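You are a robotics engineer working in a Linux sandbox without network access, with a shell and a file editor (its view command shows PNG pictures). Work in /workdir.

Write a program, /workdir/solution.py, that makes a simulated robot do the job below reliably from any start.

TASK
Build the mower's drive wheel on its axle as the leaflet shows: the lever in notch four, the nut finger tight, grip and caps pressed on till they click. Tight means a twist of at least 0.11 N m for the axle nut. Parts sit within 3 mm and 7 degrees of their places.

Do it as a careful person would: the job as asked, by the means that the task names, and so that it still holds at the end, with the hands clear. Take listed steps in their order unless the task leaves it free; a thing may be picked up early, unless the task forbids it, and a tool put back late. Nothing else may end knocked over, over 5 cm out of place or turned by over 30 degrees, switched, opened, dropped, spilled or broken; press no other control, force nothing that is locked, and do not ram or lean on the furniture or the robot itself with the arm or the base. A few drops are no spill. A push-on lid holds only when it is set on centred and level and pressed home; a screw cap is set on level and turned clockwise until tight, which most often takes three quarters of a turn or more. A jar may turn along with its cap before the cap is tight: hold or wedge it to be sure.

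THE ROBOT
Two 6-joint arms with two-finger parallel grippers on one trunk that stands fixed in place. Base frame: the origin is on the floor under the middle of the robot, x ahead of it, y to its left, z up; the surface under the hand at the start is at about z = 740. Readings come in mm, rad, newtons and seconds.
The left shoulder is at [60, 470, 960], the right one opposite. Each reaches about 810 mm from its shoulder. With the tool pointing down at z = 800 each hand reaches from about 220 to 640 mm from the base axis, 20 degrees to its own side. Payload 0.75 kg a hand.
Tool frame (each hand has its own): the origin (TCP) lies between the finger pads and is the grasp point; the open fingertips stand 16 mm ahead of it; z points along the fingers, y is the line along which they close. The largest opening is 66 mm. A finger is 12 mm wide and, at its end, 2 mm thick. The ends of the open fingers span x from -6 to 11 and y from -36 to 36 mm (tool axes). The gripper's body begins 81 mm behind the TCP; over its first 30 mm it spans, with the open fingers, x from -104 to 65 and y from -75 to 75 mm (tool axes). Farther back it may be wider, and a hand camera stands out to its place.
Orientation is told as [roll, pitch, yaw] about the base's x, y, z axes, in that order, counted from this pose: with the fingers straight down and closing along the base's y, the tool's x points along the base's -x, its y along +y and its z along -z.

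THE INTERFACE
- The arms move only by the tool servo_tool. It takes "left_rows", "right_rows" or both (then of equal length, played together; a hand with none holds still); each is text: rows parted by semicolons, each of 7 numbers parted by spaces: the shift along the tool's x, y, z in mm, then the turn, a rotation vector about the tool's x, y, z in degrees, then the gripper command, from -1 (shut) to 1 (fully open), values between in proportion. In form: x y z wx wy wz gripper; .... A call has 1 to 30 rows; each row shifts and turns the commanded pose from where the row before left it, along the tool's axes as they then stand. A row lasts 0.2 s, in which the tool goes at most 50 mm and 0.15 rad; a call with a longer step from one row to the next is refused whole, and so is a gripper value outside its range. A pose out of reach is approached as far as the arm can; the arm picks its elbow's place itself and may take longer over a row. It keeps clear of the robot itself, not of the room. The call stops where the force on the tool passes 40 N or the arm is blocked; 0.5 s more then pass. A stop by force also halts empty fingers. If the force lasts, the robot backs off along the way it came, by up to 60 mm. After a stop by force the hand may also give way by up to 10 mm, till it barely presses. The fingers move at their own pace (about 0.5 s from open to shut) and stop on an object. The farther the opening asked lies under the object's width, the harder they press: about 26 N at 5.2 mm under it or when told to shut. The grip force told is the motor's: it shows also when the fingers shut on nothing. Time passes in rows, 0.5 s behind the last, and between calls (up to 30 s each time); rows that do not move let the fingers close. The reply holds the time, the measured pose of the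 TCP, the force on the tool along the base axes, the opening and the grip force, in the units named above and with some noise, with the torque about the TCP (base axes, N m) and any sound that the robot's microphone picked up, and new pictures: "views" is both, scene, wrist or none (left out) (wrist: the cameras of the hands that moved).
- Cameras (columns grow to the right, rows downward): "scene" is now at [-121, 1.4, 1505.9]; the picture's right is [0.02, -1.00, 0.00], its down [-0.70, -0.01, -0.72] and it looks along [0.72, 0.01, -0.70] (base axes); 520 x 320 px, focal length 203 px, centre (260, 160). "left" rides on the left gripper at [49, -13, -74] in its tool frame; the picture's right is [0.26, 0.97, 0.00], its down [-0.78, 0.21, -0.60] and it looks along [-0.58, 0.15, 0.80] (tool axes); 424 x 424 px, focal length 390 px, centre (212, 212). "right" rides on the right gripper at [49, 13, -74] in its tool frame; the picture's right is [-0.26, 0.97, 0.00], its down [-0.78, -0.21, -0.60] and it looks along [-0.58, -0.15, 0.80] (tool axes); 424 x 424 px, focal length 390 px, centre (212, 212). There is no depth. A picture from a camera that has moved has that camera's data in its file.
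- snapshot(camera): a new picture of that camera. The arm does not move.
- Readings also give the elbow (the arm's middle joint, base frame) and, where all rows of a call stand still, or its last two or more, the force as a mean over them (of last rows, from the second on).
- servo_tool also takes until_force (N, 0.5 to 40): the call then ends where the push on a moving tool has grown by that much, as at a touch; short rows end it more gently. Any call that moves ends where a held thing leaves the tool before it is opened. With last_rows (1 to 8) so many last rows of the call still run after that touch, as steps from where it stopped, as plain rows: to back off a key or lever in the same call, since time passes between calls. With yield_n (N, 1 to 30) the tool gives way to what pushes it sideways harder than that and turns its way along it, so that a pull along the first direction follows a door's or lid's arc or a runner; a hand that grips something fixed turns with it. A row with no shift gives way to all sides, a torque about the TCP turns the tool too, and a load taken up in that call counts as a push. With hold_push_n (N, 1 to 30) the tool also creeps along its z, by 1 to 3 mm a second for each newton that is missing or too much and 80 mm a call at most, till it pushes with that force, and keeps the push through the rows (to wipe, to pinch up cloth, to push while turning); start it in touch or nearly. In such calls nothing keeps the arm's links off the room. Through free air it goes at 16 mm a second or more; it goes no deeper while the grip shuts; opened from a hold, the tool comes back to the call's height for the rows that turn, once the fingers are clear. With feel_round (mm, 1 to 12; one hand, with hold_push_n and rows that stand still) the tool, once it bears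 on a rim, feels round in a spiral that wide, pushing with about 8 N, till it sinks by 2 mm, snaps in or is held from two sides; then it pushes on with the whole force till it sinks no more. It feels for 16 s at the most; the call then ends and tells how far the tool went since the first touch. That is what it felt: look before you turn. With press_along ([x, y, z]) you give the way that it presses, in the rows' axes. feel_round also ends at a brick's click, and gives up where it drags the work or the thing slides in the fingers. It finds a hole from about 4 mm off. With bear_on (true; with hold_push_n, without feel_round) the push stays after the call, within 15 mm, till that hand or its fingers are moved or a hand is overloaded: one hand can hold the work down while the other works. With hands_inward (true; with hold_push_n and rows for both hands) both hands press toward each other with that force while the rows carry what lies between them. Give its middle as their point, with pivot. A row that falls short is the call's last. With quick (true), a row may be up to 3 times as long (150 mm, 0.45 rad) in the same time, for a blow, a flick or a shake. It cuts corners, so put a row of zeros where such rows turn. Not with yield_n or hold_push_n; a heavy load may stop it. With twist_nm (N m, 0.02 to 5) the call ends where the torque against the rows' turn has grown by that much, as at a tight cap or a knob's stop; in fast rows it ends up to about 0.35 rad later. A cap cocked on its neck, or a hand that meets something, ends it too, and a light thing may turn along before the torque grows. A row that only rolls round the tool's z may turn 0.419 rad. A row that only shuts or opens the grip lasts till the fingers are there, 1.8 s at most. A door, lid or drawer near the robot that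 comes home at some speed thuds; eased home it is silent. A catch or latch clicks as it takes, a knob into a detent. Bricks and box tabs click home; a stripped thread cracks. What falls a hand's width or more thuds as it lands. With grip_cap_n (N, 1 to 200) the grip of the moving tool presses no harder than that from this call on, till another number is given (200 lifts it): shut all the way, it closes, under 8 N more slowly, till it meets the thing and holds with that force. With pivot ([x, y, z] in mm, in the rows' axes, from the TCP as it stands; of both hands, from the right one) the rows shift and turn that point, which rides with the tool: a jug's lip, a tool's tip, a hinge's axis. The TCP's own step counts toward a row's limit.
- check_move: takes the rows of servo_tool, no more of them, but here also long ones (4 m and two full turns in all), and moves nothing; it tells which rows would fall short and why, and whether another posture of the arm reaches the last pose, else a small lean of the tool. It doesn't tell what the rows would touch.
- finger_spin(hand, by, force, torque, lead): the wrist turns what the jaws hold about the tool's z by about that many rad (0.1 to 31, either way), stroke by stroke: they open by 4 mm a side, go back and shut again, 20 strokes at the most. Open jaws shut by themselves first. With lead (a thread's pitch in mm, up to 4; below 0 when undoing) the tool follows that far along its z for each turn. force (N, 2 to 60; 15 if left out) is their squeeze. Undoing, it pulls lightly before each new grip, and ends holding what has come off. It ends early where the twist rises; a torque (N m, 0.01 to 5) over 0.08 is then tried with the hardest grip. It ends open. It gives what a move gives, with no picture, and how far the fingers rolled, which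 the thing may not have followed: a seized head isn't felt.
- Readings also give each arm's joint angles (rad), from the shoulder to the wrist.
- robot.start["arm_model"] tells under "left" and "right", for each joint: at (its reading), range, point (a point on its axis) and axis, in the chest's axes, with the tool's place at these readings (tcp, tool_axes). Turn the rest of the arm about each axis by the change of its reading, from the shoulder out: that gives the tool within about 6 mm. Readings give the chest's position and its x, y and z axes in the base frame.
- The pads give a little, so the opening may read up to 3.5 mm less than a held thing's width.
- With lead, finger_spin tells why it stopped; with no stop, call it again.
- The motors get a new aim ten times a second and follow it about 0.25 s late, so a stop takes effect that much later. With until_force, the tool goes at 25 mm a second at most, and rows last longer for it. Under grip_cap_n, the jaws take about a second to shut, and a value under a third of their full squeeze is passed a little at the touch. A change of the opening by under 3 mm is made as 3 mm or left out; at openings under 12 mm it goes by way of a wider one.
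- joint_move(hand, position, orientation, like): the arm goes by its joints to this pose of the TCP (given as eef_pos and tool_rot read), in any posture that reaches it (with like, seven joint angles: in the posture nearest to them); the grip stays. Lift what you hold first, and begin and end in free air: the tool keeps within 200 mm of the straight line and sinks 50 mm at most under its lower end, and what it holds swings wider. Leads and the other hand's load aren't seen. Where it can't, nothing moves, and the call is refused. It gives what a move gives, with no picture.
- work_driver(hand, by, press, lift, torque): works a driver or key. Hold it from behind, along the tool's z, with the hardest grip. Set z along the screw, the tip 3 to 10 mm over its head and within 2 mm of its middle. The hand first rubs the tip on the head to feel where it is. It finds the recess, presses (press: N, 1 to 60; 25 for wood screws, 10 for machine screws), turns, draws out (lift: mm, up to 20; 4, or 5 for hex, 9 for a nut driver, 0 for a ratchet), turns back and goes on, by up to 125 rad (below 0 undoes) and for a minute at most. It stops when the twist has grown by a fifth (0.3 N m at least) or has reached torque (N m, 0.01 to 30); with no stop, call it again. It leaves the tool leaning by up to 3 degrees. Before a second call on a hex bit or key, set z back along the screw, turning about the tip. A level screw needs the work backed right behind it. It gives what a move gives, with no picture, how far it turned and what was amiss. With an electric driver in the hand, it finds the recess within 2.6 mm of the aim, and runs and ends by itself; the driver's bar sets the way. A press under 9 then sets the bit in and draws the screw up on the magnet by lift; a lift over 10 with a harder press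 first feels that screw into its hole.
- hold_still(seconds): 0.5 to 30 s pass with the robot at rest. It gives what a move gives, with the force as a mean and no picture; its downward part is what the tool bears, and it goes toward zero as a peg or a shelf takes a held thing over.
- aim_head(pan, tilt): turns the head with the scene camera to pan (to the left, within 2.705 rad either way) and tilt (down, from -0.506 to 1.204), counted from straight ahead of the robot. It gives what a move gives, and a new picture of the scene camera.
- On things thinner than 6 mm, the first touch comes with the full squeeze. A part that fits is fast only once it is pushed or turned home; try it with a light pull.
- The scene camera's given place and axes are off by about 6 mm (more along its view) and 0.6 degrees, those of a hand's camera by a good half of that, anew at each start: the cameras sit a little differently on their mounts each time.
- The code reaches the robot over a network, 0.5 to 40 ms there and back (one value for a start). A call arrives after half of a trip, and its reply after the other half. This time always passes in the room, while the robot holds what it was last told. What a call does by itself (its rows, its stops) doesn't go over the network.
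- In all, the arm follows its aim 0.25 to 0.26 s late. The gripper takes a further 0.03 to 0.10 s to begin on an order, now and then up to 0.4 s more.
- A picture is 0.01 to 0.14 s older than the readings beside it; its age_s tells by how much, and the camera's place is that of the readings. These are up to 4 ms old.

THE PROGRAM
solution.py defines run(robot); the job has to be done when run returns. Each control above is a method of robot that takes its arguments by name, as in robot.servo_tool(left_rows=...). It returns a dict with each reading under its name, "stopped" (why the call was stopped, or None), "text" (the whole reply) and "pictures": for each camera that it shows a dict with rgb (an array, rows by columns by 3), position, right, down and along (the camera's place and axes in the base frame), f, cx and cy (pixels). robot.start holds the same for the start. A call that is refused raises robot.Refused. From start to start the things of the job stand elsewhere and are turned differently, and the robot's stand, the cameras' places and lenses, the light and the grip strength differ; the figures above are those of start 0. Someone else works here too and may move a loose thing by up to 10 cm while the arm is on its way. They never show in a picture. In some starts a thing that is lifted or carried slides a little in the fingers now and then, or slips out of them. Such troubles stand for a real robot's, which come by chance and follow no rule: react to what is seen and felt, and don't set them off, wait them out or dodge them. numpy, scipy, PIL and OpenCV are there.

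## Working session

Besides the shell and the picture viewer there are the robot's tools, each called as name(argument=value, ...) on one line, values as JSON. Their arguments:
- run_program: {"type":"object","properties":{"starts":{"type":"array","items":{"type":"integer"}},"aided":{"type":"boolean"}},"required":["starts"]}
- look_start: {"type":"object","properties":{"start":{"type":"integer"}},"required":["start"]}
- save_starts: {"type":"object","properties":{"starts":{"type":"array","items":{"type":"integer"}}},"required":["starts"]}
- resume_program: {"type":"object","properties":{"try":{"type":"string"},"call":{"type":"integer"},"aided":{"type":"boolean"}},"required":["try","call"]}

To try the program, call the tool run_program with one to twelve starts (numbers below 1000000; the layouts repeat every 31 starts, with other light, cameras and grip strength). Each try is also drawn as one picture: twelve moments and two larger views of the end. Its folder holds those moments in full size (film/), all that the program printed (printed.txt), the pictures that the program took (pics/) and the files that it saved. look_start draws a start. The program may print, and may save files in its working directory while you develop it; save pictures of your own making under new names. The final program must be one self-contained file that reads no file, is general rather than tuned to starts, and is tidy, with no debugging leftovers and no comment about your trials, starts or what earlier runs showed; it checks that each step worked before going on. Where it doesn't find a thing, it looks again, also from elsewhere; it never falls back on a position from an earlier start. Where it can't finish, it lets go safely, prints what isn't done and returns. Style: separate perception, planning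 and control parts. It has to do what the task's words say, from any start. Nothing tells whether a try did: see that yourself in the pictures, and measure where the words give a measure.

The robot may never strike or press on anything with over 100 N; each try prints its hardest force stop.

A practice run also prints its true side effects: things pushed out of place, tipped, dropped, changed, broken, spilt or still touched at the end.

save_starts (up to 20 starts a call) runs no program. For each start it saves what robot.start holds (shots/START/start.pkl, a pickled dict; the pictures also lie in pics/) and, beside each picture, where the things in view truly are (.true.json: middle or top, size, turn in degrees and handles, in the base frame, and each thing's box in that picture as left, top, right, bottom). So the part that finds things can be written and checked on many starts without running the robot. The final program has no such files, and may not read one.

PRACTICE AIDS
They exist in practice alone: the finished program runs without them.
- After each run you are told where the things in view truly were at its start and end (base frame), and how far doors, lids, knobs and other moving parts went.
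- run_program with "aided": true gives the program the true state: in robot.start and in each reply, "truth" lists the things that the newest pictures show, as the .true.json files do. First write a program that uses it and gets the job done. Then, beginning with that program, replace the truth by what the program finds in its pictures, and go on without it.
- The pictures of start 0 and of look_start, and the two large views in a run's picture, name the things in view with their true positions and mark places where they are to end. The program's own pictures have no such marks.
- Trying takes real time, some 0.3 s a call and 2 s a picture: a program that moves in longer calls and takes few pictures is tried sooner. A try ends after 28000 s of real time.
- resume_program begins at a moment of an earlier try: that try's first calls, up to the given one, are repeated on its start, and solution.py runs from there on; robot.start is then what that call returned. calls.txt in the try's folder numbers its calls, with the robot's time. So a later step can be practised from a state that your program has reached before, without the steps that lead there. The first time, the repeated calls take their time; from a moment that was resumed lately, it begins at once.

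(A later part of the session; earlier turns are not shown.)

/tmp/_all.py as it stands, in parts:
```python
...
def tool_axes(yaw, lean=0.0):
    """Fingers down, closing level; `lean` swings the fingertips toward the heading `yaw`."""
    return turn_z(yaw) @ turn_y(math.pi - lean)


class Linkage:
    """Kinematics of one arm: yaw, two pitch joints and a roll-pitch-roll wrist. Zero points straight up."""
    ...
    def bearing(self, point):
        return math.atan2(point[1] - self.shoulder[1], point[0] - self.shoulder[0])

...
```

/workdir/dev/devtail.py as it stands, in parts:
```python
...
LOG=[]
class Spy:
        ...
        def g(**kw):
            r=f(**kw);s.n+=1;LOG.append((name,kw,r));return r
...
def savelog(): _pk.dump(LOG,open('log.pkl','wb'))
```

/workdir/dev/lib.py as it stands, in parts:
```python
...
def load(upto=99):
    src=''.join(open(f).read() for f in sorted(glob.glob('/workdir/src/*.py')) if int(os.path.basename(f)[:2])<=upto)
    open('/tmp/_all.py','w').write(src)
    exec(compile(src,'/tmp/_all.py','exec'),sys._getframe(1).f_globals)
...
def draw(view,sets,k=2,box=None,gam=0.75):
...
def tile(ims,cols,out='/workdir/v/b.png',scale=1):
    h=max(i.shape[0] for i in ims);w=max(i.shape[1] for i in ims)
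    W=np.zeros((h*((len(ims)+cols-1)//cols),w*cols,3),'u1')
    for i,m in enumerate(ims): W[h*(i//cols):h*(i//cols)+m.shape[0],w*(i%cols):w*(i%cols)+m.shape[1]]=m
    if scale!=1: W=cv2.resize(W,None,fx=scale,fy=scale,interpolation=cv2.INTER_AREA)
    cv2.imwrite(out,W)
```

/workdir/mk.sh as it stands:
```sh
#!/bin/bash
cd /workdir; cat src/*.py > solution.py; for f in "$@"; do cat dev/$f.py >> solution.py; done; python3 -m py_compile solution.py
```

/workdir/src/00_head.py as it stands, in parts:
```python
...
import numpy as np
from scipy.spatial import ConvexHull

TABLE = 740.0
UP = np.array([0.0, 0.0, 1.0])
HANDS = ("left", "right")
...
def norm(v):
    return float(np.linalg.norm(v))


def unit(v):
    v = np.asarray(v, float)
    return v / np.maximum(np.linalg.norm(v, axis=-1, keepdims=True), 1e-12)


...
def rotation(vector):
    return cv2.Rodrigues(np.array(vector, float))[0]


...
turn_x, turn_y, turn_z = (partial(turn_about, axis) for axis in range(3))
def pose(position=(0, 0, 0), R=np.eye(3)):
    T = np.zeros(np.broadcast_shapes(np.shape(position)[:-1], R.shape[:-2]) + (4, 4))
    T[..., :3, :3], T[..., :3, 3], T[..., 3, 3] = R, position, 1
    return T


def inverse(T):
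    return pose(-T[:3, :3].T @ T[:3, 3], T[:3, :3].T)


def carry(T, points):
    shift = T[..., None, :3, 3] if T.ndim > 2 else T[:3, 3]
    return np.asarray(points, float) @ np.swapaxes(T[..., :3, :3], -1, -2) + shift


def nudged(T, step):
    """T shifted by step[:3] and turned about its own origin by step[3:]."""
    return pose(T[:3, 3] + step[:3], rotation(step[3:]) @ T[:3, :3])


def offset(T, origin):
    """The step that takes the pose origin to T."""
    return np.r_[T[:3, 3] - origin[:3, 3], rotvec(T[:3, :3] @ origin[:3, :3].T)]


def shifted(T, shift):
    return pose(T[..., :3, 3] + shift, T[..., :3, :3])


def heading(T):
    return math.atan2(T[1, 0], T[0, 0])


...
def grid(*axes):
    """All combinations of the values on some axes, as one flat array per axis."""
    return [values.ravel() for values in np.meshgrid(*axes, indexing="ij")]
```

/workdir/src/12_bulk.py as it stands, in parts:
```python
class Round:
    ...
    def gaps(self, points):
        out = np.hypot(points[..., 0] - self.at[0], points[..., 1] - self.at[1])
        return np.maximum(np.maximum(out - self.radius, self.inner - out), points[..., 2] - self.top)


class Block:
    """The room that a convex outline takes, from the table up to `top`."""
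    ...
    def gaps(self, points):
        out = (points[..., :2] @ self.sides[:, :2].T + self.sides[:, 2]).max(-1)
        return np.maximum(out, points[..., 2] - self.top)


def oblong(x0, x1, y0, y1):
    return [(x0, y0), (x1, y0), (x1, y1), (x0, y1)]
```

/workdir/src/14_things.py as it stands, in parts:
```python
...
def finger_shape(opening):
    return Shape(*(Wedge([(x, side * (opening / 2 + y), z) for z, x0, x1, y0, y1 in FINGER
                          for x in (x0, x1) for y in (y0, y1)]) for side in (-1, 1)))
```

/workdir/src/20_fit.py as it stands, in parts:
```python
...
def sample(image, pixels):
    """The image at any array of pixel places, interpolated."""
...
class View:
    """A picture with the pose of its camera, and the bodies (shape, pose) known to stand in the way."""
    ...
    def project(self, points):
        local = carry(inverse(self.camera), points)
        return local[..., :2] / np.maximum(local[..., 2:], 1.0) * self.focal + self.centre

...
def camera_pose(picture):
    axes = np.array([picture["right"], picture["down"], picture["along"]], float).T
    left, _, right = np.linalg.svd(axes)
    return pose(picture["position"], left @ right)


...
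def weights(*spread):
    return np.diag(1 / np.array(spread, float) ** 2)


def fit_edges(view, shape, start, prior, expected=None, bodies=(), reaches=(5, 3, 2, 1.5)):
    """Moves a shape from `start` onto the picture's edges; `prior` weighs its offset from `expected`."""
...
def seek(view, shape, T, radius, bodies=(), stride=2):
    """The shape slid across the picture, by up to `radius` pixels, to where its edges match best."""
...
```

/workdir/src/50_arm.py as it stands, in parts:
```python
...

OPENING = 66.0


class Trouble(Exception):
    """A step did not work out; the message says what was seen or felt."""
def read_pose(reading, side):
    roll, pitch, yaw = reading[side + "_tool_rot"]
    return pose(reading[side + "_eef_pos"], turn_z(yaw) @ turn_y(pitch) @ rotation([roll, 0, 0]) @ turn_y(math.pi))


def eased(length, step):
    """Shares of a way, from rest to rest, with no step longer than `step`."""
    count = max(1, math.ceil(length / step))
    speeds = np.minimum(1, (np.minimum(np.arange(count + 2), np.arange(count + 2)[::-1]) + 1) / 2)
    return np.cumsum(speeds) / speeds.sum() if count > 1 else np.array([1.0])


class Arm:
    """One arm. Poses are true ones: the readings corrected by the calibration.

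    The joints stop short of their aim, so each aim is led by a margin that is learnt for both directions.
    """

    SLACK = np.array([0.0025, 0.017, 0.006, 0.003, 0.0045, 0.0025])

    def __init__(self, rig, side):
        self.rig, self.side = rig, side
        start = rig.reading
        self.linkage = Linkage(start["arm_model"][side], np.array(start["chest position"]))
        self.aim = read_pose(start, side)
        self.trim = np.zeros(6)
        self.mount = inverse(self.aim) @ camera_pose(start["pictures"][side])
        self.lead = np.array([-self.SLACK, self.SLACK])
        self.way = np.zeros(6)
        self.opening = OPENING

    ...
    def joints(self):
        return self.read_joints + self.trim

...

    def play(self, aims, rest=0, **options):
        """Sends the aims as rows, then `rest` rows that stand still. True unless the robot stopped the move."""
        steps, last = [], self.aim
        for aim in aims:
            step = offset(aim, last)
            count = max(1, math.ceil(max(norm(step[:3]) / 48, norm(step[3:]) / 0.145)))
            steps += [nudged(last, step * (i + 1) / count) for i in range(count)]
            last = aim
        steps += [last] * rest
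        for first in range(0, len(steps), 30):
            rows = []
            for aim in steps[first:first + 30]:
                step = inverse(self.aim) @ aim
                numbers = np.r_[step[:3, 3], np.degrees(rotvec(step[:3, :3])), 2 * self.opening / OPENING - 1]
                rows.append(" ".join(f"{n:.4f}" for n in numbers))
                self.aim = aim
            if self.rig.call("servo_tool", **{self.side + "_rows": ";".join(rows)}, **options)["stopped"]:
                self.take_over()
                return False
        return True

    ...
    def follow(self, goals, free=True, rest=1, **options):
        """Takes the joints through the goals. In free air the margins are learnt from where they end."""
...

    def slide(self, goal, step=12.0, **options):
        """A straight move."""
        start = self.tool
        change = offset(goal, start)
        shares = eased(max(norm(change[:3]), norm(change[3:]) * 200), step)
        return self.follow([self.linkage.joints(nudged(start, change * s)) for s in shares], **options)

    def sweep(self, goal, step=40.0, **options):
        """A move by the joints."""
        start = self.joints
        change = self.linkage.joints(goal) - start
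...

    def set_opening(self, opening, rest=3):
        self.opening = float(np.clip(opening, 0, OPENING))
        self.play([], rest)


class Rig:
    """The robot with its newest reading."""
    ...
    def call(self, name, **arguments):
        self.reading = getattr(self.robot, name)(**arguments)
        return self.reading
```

```bash
cd /workdir && cat > src/25_calib.py <<'E'


# ====================================================================== perception: calibration

ON_TABLE = weights(30, 30, 0.25, 0.002, 0.002, 0.4)


class Gauge:
    """Turns one arm's readings into true poses, by the errors of its joints and of its camera's mount."""

    SPREAD = np.r_[0.012, 0.012, 0.012, 0.04, 0.04, 0.04, 4, 4, 4, 0.006, 0.006, 0.006]

    def __init__(self, linkage, mount):
        self.linkage, self.given_mount = linkage, mount
        self.errors = np.zeros(12)

    @property
    def trim(self):
        return self.errors[:6]

    @property
    def mount(self):
        return nudged(self.given_mount, self.errors[6:])

    def tool(self, read):
        return self.linkage.tool(read + self.trim)

    def rates(self, read, point):
        """How a point seen by the camera shifts and turns with each error."""
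        tool = self.tool(read)
        axes, lever = tool[:3, :3], point - (tool @ self.mount)[:3, 3]
        by_mount = np.block([[axes, np.cross(axes.T, lever).T], [np.zeros((3, 3)), axes]])
        return np.hstack([self.linkage.rates(read + self.trim, point), by_mount])


class HandView(View):
    """A picture of a hand's camera, placed by that arm's gauge."""

    def __init__(self, picture, gauge, read, opening):
        super().__init__(picture)
        self.gauge, self.read, self.opening = gauge, read, opening
        self.place()

    def place(self):
        self.tool = self.gauge.tool(self.read)
        self.camera = self.tool @ self.gauge.mount
        self.screens = [(finger_shape(self.opening), self.tool)]


class Mark:
    """The pose of something that stands still; `prior` weighs its offset from where it was first taken to be."""

    def __init__(self, T, prior=ON_TABLE):
        self.pose = self.expected = T
        self.prior = prior


def softened(view, fit, size):
    """A fit's weight, allowing for what is unknown of the arm's pose and of the shape, which is `size` across."""
    ray = fit.pose[:3, 3] - view.eye
    doubt = np.diag(np.r_[np.full(3, 0.2), np.full(3, 0.001 + 0.4 / size)] ** 2)
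    doubt[:3, :3] += np.outer(ray, ray) * (0.2 / size) ** 2
    return fit.weight @ np.linalg.inv(np.eye(6) + doubt @ fit.weight)


class Survey:
    """Finds the errors of both arms and the poses of all marks together, from every sighting so far."""

    def __init__(self, gauges):
        self.gauges, self.sightings = list(gauges), []

    def add(self, view, mark, fit, size):
        self.sightings.append((view.gauge, view.read, mark, inverse(view.camera) @ fit.unbiased,
                               softened(view, fit, size)))

    def forget(self, mark):
        self.sightings = [sighting for sighting in self.sightings if sighting[2] is not mark]

    def solve(self, rounds=2):
        marks = list(dict.fromkeys(sighting[2] for sighting in self.sightings))
        first = dict(zip(self.gauges, range(0, 24, 12))) | {mark: 24 + 6 * i for i, mark in enumerate(marks)}
        prior = block_diag(*[weights(*Gauge.SPREAD)] * 2, *(mark.prior for mark in marks))
        for _ in range(rounds):
            drift = np.concatenate([gauge.errors for gauge in self.gauges]
                                   + [offset(mark.pose, mark.expected) for mark in marks])
            terms = []
            for gauge, read, mark, seen, weight in self.sightings:
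                T = gauge.tool(read) @ gauge.mount @ seen
                columns = np.r_[first[gauge] + np.arange(12), first[mark] + np.arange(6)]
                terms.append((columns, np.hstack([gauge.rates(read, T[:3, 3]), -np.eye(6)]),
                              offset(T, mark.pose), weight))
            step = self.robust_step(terms, prior, drift)
            for gauge in self.gauges:
                gauge.errors = gauge.errors + step[first[gauge]:first[gauge] + 12]
            for mark in marks:
                mark.pose = nudged(mark.pose, step[first[mark]:first[mark] + 6])

    @staticmethod
    def robust_step(terms, prior, drift):
        trust = np.ones(len(terms))
        for _ in range(4):
            normal, pull = prior.copy(), prior @ drift
            for share, (columns, rates, miss, weight) in zip(trust, terms):
                normal[np.ix_(columns, columns)] += share * rates.T @ weight @ rates
                pull[columns] += share * rates.T @ weight @ miss
            step = -np.linalg.solve(normal, pull)
            left = [(miss + rates @ step[columns], weight) for columns, rates, miss, weight in terms]
            trust = np.array([1 / (1 + miss @ weight @ miss / 12) for miss, weight in left])
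        return step
E
sed -i 's/^from scipy.spatial import ConvexHull/from scipy.linalg import block_diag\nfrom scipy.spatial import ConvexHull/' src/00_head.py
cat > src/30_find.py <<'E'


# ====================================================================== perception: finding things

def chroma(rgb):
    """Red and blue against green, which shadows leave nearly unchanged."""
    logs = np.log(rgb.astype(np.float32) + 4)
    return logs[..., (0, 2)] - logs[..., 1:2]


def spot_fixture(view):
    """The fixture's rough pose in a picture of the scene camera, by its red plate; None if it doesn't show."""
    cell, half = 4.0, 36
    x, y = np.meshgrid(np.arange(120, 850, cell), np.arange(-600, 600, cell))
    red = sample(chroma(view.rgb), view.project(np.stack([x, y, np.full_like(x, TABLE + PLATE_TOP)], -1)))[..., 0]
    red = np.clip((red - np.median(red) - 0.1) / 0.25, 0, 1).astype(np.float32)
    foot, best = np.array(FOOT), (0.5, None)
    for angle in np.radians(np.arange(0, 360, 4)):
        plate, below = np.zeros((2, 2 * half + 1, 2 * half + 1), np.uint8)
        for mask, outline in ((plate, PLATE), (below, foot)):
            cv2.fillPoly(mask, [np.round(outline @ turn_z(angle)[:2, :2].T / cell + half).astype(np.int32)], 1)
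        around = cv2.dilate(plate | below, np.ones((7, 7), np.uint8)) - (plate | below)
        score = cv2.filter2D(red, -1, plate / plate.sum() - around / around.sum())
        at = np.unravel_index(np.argmax(score), score.shape)
        if score[at] > best[0]:
            best = score[at], pose([x[at], y[at], TABLE], turn_z(angle))
    return best[1]


def fit_fixture(view, T, reach):
    """The fixture's pose in a hand's picture, where it shows up to `reach` pixels from T."""
    fits = []
    for angle in (0, -0.07, 0.07) if reach > 30 else (0,):
        start = seek(view, FIXTURE, nudged(T, np.r_[0, 0, 0, 0, 0, angle]), reach)
        fits.append(fit_edges(view, FIXTURE, start, weights(10, 10, 10, 0.05, 0.05, 0.05), reaches=(9, 6, 4, 3, 2, 1.5)))
    return max(fits, key=lambda fit: fit.support)
E
cat > src/40_plan.py <<'E'


# ====================================================================== planning: room and reach

OPENING = 66.0
LEAST_BEND = 0.33
JOINT_LOW = np.array([-2.0, -1.2, LEAST_BEND + 0.21, -2.2, 0.3, -2.9])
JOINT_HIGH = np.array([2.0, 1.1, 2.75, 2.2, 2.05, 2.9])
JOINT_ARMS = np.array([600, 600, 500, 330, 330, 300])


def rim_points(x0, x1, y0, y1, z, spacing):
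    corners = np.array(oblong(x0, x1, y0, y1), float)
    sides = [np.linspace(a, b, math.ceil(norm(b - a) / spacing), endpoint=False)
             for a, b in zip(corners, np.roll(corners, -1, 0))]
    return np.c_[np.vstack(sides), np.full(sum(map(len, sides)), z)]


def hand_points(opening):
    """Points on the gripper in the tool's frame, and the room that each is to keep."""
    table = np.array(FINGER + ((-80, -25, 23.5, 7, 42),))[::-1]
    finger = np.vstack([rim_points(*(np.interp(z, table[:, 0], column) for column in table.T[1:]), z, spacing)
                        for z, spacing in ((16.3, 4), (11, 5), (4, 6), (-5, 8), (-16, 10), (-28, 12), (-40, 12),
                                           (-52, 12), (-66, 14), (-80, 14))]) + (0, opening / 2, 0)
    body = [rim_points(-35, 35, -75, 75, z, 16) for z in (-81, -120)]
    body += [rim_points(-104, -60, -24, 24, -81, 15), rim_points(-104, -60, -24, 24, -135, 24),
             rim_points(36, 65, -28, 28, -62, 15), rim_points(36, 65, -28, 28, -92, 28),
             rim_points(-40, 40, -40, 40, -200, 40)]
    points = np.vstack([finger, finger * (1, -1, 1), *body])
    return points, np.interp(-points[:, 2], (-16.3, 0, 40, 80), (0, 1.5, 4, 7))


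def clearance(poses, points, room, obstacles):
    """For each pose, the least gap of the points to the table and the obstacles, less the room they keep."""
    placed = carry(poses, points)
    least = (placed[..., 2] - TABLE - room).min(-1)
    low, high = placed.reshape(-1, 3).min(0) - 30, placed.reshape(-1, 3).max(0) + 30
    for thing in obstacles:
        if thing.top > low[2] and np.all((thing.at > low[:2] - thing.radius) & (thing.at < high[:2] + thing.radius)):
            least = np.minimum(least, (thing.gaps(placed) - room).min(-1))
    return least


def in_reach(q):
    return ((q > JOINT_LOW) & (q < JOINT_HIGH)).all(-1)


def strain(q):
    """How awkward a posture is: a stretched elbow, a straight wrist, joints near their ends."""
    return (np.maximum(0, 0.9 - q[..., 2]) * 3 + np.maximum(0, 0.6 - q[..., 4]) * 3
            + np.maximum(0, abs(q[..., 5]) - 2.2) + 0.15 * abs(q[..., 3]))


def viewpoints(gauge, target, distances, obstacles):
    """Postures whose camera sees the target between the open fingers, and how far off plumb each looks at it."""
    turn, lean, distance = grid(np.radians(np.arange(-150, 151, 15)), np.radians(np.arange(-35, 41, 7.5)), distances)
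    R = tool_axes(gauge.linkage.bearing(target) + turn, lean)
    eye = gauge.mount[:3, 3]
    sight = unit((0, 0, 8) - eye)
    poses = pose(target - R @ eye - R @ sight * distance[:, None], R)
    q = gauge.linkage.joints(poses)
    good = in_reach(q)
    if good.any():
        good[good] = clearance(poses[good], *hand_points(OPENING), obstacles) > 12
    return q[good], np.arccos(-(R @ sight)[good, 2]), distance[good]


def spread_out(postures, first, count):
    """Postures as unlike each other as can be, in an order that keeps the way short."""
    chosen = [first]
    while len(chosen) < count:
        apart = np.linalg.norm((postures[:, None] - np.array(chosen)) * (2, 2, 2, 1, 1.5, 0.7), axis=-1).min(1)
        chosen.append(postures[np.argmax(apart)])
    tour = [chosen.pop(0)]
    while chosen:
        tour.append(chosen.pop(int(np.argmin([abs((q - tour[-1]) * JOINT_ARMS).max() for q in chosen]))))
    return tour


def eased(length, step):
    """Shares of a way, from rest to rest, with no step longer than `step`."""
    count = max(1, math.ceil(length / step))
    speeds = np.minimum(1, (np.minimum(np.arange(count + 2), np.arange(count + 2)[::-1]) + 1) / 2)
    return np.cumsum(speeds) / speeds.sum() if count > 1 else np.array([1.0])


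def joint_line(start, goal, step):
    return start + (goal - start) * eased(abs((goal - start) * JOINT_ARMS).max(), step)[:, None]


def straight_line(linkage, start, goal, step):
    change = offset(goal, start)
    shares = eased(max(norm(change[:3]), norm(change[3:]) * 200), step)
    return linkage.joints(np.array([nudged(start, change * share) for share in shares]), LEAST_BEND)


def route(linkage, start, goal, points, room, obstacles, step=40.0):
    """Joint angles from one posture to another: straight up as far as needed, across, and straight down."""
    ends = linkage.tool(np.array([start, goal]))
    needed = min(10.0, clearance(ends, points, room, obstacles).min() - 2)
    for height in (0, *(TABLE + np.arange(50, 330, 25))):
        rises = np.maximum(0, height - ends[:, 2, 3])
        if height and not rises.any():
            continue
        over = shifted(ends, rises[:, None] * UP)
        across = linkage.joints(over, LEAST_BEND)
        if clearance(linkage.tool(joint_line(*across, 12)), points, room, obstacles).min() > needed:
            break
    legs = [straight_line(linkage, ends[0], over[0], step * 0.6)] if rises[0] > 1 else []
    legs.append(joint_line(*across, step))
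    if rises[1] > 1:
        legs.append(straight_line(linkage, over[1], ends[1], step * 0.6))
    return np.vstack(legs)
E
python3 - <<'E'
p='/workdir/src/50_arm.py';s=open(p).read()
s=s.replace("OPENING = 66.0\n\n\n","")
a=s.index("def eased");b=s.index("class Arm:");s=s[:a]+s[b:]
s=s.replace("pose(reading[side + \"_eef_pos\"], turn_z(yaw) @ turn_y(pitch) @ rotation([roll, 0, 0]) @ turn_y(math.pi))","pose(reading[side + \"_eef_pos\"], turn_z(yaw) @ turn_y(pitch) @ turn_x(roll) @ turn_y(math.pi))")
s=s.replace('''        self.trim = np.zeros(6)
        self.mount = inverse(self.aim) @ camera_pose(start["pictures"][side])
''','''        self.gauge = Gauge(self.linkage, inverse(self.aim) @ camera_pose(start["pictures"][side]))
''').replace("self.trim","self.gauge.trim")
s=s.replace('''    def play(self, aims, rest=0, **options):''','''    def play(self, aims, rest=0, picture=False, **options):''')
s=s.replace('''            if self.rig.call("servo_tool", **{self.side + "_rows": ";".join(rows)}, **options)["stopped"]:''','''            if picture and first + 30 >= len(steps):
                options["views"] = "wrist"
            if self.rig.call("servo_tool", **{self.side + "_rows": ";".join(rows)}, **options)["stopped"]:''')
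a=s.index("    def slide(");b=s.index("    def set_opening")
s=s[:a]+'''    def slide(self, goal, step=12.0, **options):
        return self.follow(straight_line(self.linkage, self.tool, goal, step), **options)

    def view(self):
        """What the hand's camera shows now."""
        if self.side not in self.rig.reading.get("pictures", {}):
            self.play([], 1, picture=True)
        return HandView(self.rig.reading["pictures"][self.side], self.gauge, self.read_joints, self.width)

'''+s[b:]
open(p,'w').write(s)
E
cat > dev/exp2.py <<'E'
def keep(v,tag): LOG.append(('view',tag,v.gauge is L.gauge and 'left' or 'right',v.read,v.opening))
def go(a,q,obs,**kw):
    return a.follow(route(a.linkage,a.joints,q,*hand_points(a.opening),obs),**kw)
def park(a,obs):
    go(a,a.linkage.joints(pose(a.linkage.shoulder+(190,0,10),tool_axes(0))),obs)
def run(robot):
    global L,R
    rig=Rig(Spy(robot));L,R=rig.arms['left'],rig.arms['right']
    sv=Survey([L.gauge,R.gauge])
    obs=[Block(oblong(0,900,-900,900),TABLE+105)]
    for a in(L,R): park(a,obs)
    r=rig.call('aim_head',pan=0,tilt=0.85);F=spot_fixture(View(r['pictures']['scene']));print('scene',F[:3,3],np.degrees(heading(F)))
    fx=Mark(F,weights(15,15,.1,.0005,.0005,.1));obs.append(LEAFLET_BULK.placed(F))
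    for a in(R,L):
        q,off,d=viewpoints(a.gauge,carry(fx.pose,(15,0,30)),(240,280,320),obs)
        first=q[np.argmin(off+strain(q)*.2+abs(q[:,5])*.3+abs(d-320)/100)]
        for i,qq in enumerate(spread_out(q[off<max(.95,off.min()+.3)],first,8)):
            go(a,qq,obs,rest=2,picture=True);v=a.view();keep(v,'fix')
            f=fit_fixture(v,fx.pose,80 if i==0 else 40 if i<3 else 14)
            print(a.side,i,round(f.support,2),f.count,offset(f.pose,fx.pose)*[1,1,1,57,57,57])
            if f.support>.55: sv.add(v,fx,f,200);sv.solve()
        print(a.gauge.errors*([1000]*6+[1]*3+[1000]*3),fx.pose[:3,3],np.degrees(heading(fx.pose)))
        ys=(-420,-250,-80) if a is R else (90,260,430)
        c=fx.pose[:3,3]
        for k,y in enumerate(ys[::-1] if a is R else ys):
            for x in((-90,130) if k%2==0 else (130,-90)):
                tg=c+(x,y,0);q,off,d=viewpoints(a.gauge,tg,(320,),obs)
                yaw=np.arctan2(a.linkage.tool(q)[:,0,1],a.linkage.tool(q)[:,1,1])
                go(a,q[np.argmin(np.maximum(off,.25)*2+strain(q)*.1+abs(yaw)*.6)],obs,rest=2,picture=True);keep(a.view(),'survey')
        if CLOSE:
            things={}
            for e in LOG:
                if e[0]!='view':
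                    for t in e[2].get('truth',[]): things[(t['name'],t['centre'][0]//20,t['centre'][1]//20)]=t
            for t in sorted(things.values(),key=lambda t:t['centre'][1]):
                if 'leaflet' in t['name'] or (t['centre'][1]>c[1]+60)!=(a is L) or t['centre'][1]<c[1]-520: continue
                big=max(t['size'])>100;low=[Block(oblong(0,900,-900,900),TABLE+50),obs[1]]+[b.placed(fx.pose) for b in FIXTURE_BULK]
                q,off,d=viewpoints(a.gauge,np.array(t['centre']),(230,) if big else (150,170),low)
                if len(q)==0: continue
                for want in(0.1,.6,.95):
                    go(a,q[np.argmin(abs(off-want)*4+strain(q)*.1+abs(q-a.joints).max(1)*.3+d/200)],low,rest=2,picture=True);keep(a.view(),t['name'])
        park(a,obs)
    savelog()
CLOSE=True
E
./mk.sh devtail exp2
```

```text
(no output)
```

run_program(starts=[2,7], aided=true)

```text
start 2: the program ran to its end; ended at 225 s after 70 calls; force stops 0; side effects: none; picture: runs/010_start2/film.png
truly, at the start (base frame, mm): bronze bushing middle [414.0, 77.0, 748.0], turned -166.0 degrees; height lever middle [593.0, 45.0, 753.0], turned 98.0 degrees; dust shield middle [415.0, -423.0, 747.0], turned 85.0 degrees; pinion gear middle [656.0, -416.0, 747.0], turned -20.0 degrees; ball bearing middle [364.0, 25.0, 744.0], turned 3.0 degrees; ball bearing middle [339.0, -40.0, 744.0], turned -6.0 degrees; spacer sleeve middle [436.0, 401.0, 750.0], turned -64.0 degrees; drive wheel middle [438.0, 216.0, 763.0], turned 167.0 degrees; steel washer middle [300.0, 305.0, 755.0], turned -90.0 degrees; lever grip middle [332.0, -548.0, 751.0], turned -14.0 degrees; hub cap middle [645.0, -261.0, 758.0], turned -76.0 degrees
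truly, at the end (base frame, mm): height lever middle [593.0, 45.0, 753.0], turned 98.0 degrees; dust shield middle [415.0, -423.0, 747.0], turned 85.0 degrees; bronze washer middle [305.0, -350.0, 755.0], turned -90.0 degrees; pinion gear middle [656.0, -416.0, 747.0], turned -20.0 degrees; ball bearing middle [364.0, 25.0, 744.0], turned 3.0 degrees; ball bearing middle [339.0, -40.0, 744.0], turned -6.0 degrees; spacer sleeve middle [436.0, 401.0, 750.0], turned -64.0 degrees; drive wheel middle [438.0, 216.0, 763.0], turned 167.0 degrees; lever grip middle [332.0, -548.0, 751.0], turned -14.0 degrees; pinion cap middle [602.0, -390.0, 744.0], turned 128.0 degrees; hub cap middle [645.0, -261.0, 758.0], turned -76.0 degrees; sump cover middle [352.0, -764.0, 766.0], turned -90.0 degrees; crank gear middle [500.0, -670.0, 751.0], turned -55.0 degrees; camshaft middle [520.0, -760.0, 784.0], turned -140.0 degrees; drive pulley middle [575.0, -665.0, 749.0], turned -90.0 degrees
scene [428. -72. 740.] -87.99999999999999
right 0 0.83 714 [ 34.19 -20.91  -6.16  -3.87  -0.69  -5.31]
right 1 0.81 783 [ 4.91  7.39  1.18  1.09 -1.12  0.65]
right 2 0.79 872 [-3.97  4.23  3.65  0.07  0.34  0.21]
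right 3 0.84 823 [-0.23 -0.14 -0.21 -0.28 -0.05 -0.1 ]
right 4 0.83 705 [ 1.95  0.6   1.93  0.11 -0.27 -0.02]
right 5 0.86 733 [-0.3   0.23  0.05 -0.43 -0.31 -0.09]
right 6 0.82 693 [-0.14  0.07  0.03 -0.34 -0.07 -0.16]
right 7 0.8 843 [ 0.7   0.56 -0.03 -0.29 -0.04  0.03]
[  3.5    6.83 -11.3   32.77 -34.95 -71.4    3.88   2.02  -5.45  -1.83  -1.    -1.72] [453.77 -57.89 740.02] -89.02981270180695
left 0 0.83 779 [-19.51  -9.17  -0.46  -2.05   4.57  -0.16]
left 1 0.83 755 [2.23 0.93 1.12 0.22 0.18 0.06]
left 2 0.85 792 [ 0.29 -0.53  0.37  0.06  0.13 -0.11]
left 3 0.8 877 [-0.39 -0.7   0.19 -0.19  0.91 -0.32]
left 4 0.82 824 [-0.03  0.48 -0.25 -0.25  0.27  0.  ]
left 5 0.78 876 [ 0.17  0.01  0.39 -0.36 -0.    0.14]
left 6 0.81 879 [-0.46  0.26  0.06 -0.31  0.01  0.03]
left 7 0.79 866 [ 0.12  0.4  -0.23 -0.34  0.18 -0.21]
[-20.56   9.47  -4.51  84.39 -21.79  -4.58   2.41   0.22   0.89  -0.11   2.33  -0.19] [456.74 -60.34 740.02] -89.84791376489379

start 7: the program ran to its end; ended at 232 s after 75 calls; force stops 0; side effects: none; picture: runs/010_start7/film.png
truly, at the start (base frame, mm): height lever middle [663.0, -365.0, 753.0], turned -100.0 degrees; dust shield middle [530.0, -236.0, 747.0], turned 148.0 degrees; bronze washer middle [355.0, -300.0, 755.0], turned -90.0 degrees; pinion gear middle [365.0, -387.0, 747.0], turned -16.0 degrees; ball bearing middle [419.0, 450.0, 744.0], turned 145.0 degrees; ball bearing middle [437.0, 365.0, 744.0], turned 164.0 degrees; spacer sleeve middle [583.0, 377.0, 750.0], turned 112.0 degrees; drive wheel middle [560.0, 223.0, 763.0], turned 8.0 degrees; steel washer middle [350.0, 355.0, 755.0], turned -90.0 degrees; lever grip middle [441.0, -521.0, 751.0], turned 117.0 degrees; hub cap middle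 [361.0, 60.0, 758.0], turned 88.0 degrees
truly, at the end (base frame, mm): bronze bushing middle [498.0, -376.0, 748.0], turned 71.0 degrees; height lever middle [663.0, -365.0, 753.0], turned -100.0 degrees; dust shield middle [530.0, -236.0, 747.0], turned 148.0 degrees; pinion gear middle [365.0, -387.0, 747.0], turned -16.0 degrees; ball bearing middle [419.0, 450.0, 744.0], turned 145.0 degrees; ball bearing middle [437.0, 365.0, 744.0], turned 164.0 degrees; drive wheel middle [475.0, 250.0, 763.0], turned 8.0 degrees; lever grip middle [441.0, -521.0, 751.0], turned 117.0 degrees; pinion cap middle [480.0, -468.0, 744.0], turned -19.0 degrees; hub cap middle [361.0, 60.0, 758.0], turned 88.0 degrees; sump cover middle [402.0, -714.0, 766.0], turned -90.0 degrees; crank gear middle [550.0, -620.0, 751.0], turned -55.0 degrees; camshaft middle [570.0, -710.0, 784.0], turned -140.0 degrees
scene [508. -20. 740.] -84.00000000000003
right 0 0.81 821 [-6.16 13.69  6.78  0.56 -1.68 -4.73]
right 1 0.82 844 [-0.21 -2.98  0.69 -0.3  -0.23 -0.23]
right 2 0.79 727 [-0.12  2.35  2.21  0.1   0.1  -0.07]
right 3 0.8 810 [ 1.66 -0.46 -0.1  -0.11 -0.3   0.02]
right 4 0.83 890 [-0.04 -0.1  -0.79 -0.06 -0.16  0.12]
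right 5 0.81 767 [-0.98 -0.47 -0.4  -0.21 -0.14 -0.02]
right 6 0.84 849 [-0.21  0.19  0.01 -0.04 -0.27  0.15]
right 7 0.78 908 [ 0.2   1.05  0.17  0.05 -0.1  -0.17]
[-2.96  6.69 -8.13  7.42 28.75 23.79 -0.47 -2.02  2.23 -4.7  -1.97  0.74] [497.23 -15.04 740.02] -90.30341335284389
left 0 0.8 805 [ -2.77 -15.25   2.81  -1.24   0.72  -1.3 ]
left 1 0.8 783 [3.26 1.36 0.69 0.44 0.08 0.26]
left 2 0.79 792 [ 1.49 -0.76 -0.24  0.    0.04 -0.12]
left 3 0.73 963 [ 1.44  2.26 -0.29 -0.48 -0.52  0.35]
left 4 0.81 813 [ 0.26 -0.19  0.32  0.14  0.08  0.05]
left 5 0.78 867 [-0.5  -0.01 -0.05  0.14  0.13 -0.09]
left 6 0.76 865 [ 0.06  0.22  0.14  0.11  0.15 -0.01]
left 7 0.73 841 [ 0.21 -0.07 -0.21  0.14 -0.12  0.05]
[-12.18   4.88  -2.75  28.38   9.89 -33.76   5.51   4.65   1.21   2.03  -1.32  -1.42] [497.26 -15.08 740.02] -90.16954005412781
```

```bash
cd /workdir
cd dev && cat > ds.py <<'E'
from lib import *
load(45)
def read_pose(reading, side):
    roll, pitch, yaw = reading[side + "_tool_rot"]
    return pose(reading[side + "_eef_pos"], turn_z(yaw) @ turn_y(pitch) @ turn_x(roll) @ turn_y(math.pi))
class Run:
    def __init__(s,name,calib=True):
        log=pickle.load(open(f'/workdir/runs/{name}/log.pkl','rb'));st=log[0][2];s.log=log;s.name=name
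        s.g={h:Gauge(Linkage(st['arm_model'][h],np.array(st['chest position'])),inverse(read_pose(st,h))@camera_pose(st['pictures'][h])) for h in HANDS}
        s.V=[];last=None
        for e in log:
            if e[0]=='view':
                v=HandView(last['pictures'][e[2]],s.g[e[2]],e[3],e[4]);v.tag=e[1];v.side=e[2];v.truth=last.get('truth',[]);s.V.append(v)
            else:
                last=e[2]
                if e[0]=='aim_head' and not hasattr(s,'scene'): s.scene=View(last['pictures']['scene'])
        if calib: s.calib()
    def calib(s):
        s.sv=Survey(s.g.values());s.fx=Mark(spot_fixture(s.scene),weights(15,15,.1,.0005,.0005,.1));n={}
        for v in s.V:
            if v.tag=='fix':
                i=n[v.side]=n.get(v.side,-1)+1;v.place();v.fit=f=fit_fixture(v,s.fx.pose,80 if i==0 else 40 if i<3 else 14);v.rel=inverse(v.camera)@f.pose
                if f.support>.55: s.sv.add(v,s.fx,f,200);s.sv.solve()
        for v in s.V: v.place()
def rot(im): return im[::-1,::-1]
if __name__=='__main__':
    ims=[]
    for n in sys.argv[1:]:
        r=Run(n)
        for v in r.V:
            if v.tag=='survey': ims.append(rot(draw(v,[np.array([t['centre'] for t in v.truth]).reshape(-1,3)],k=1,gam=.8)))
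    tile(ims,6,scale=.66)
E
python3 ds.py 010_start2 010_start7
```

```text
(no output)
```

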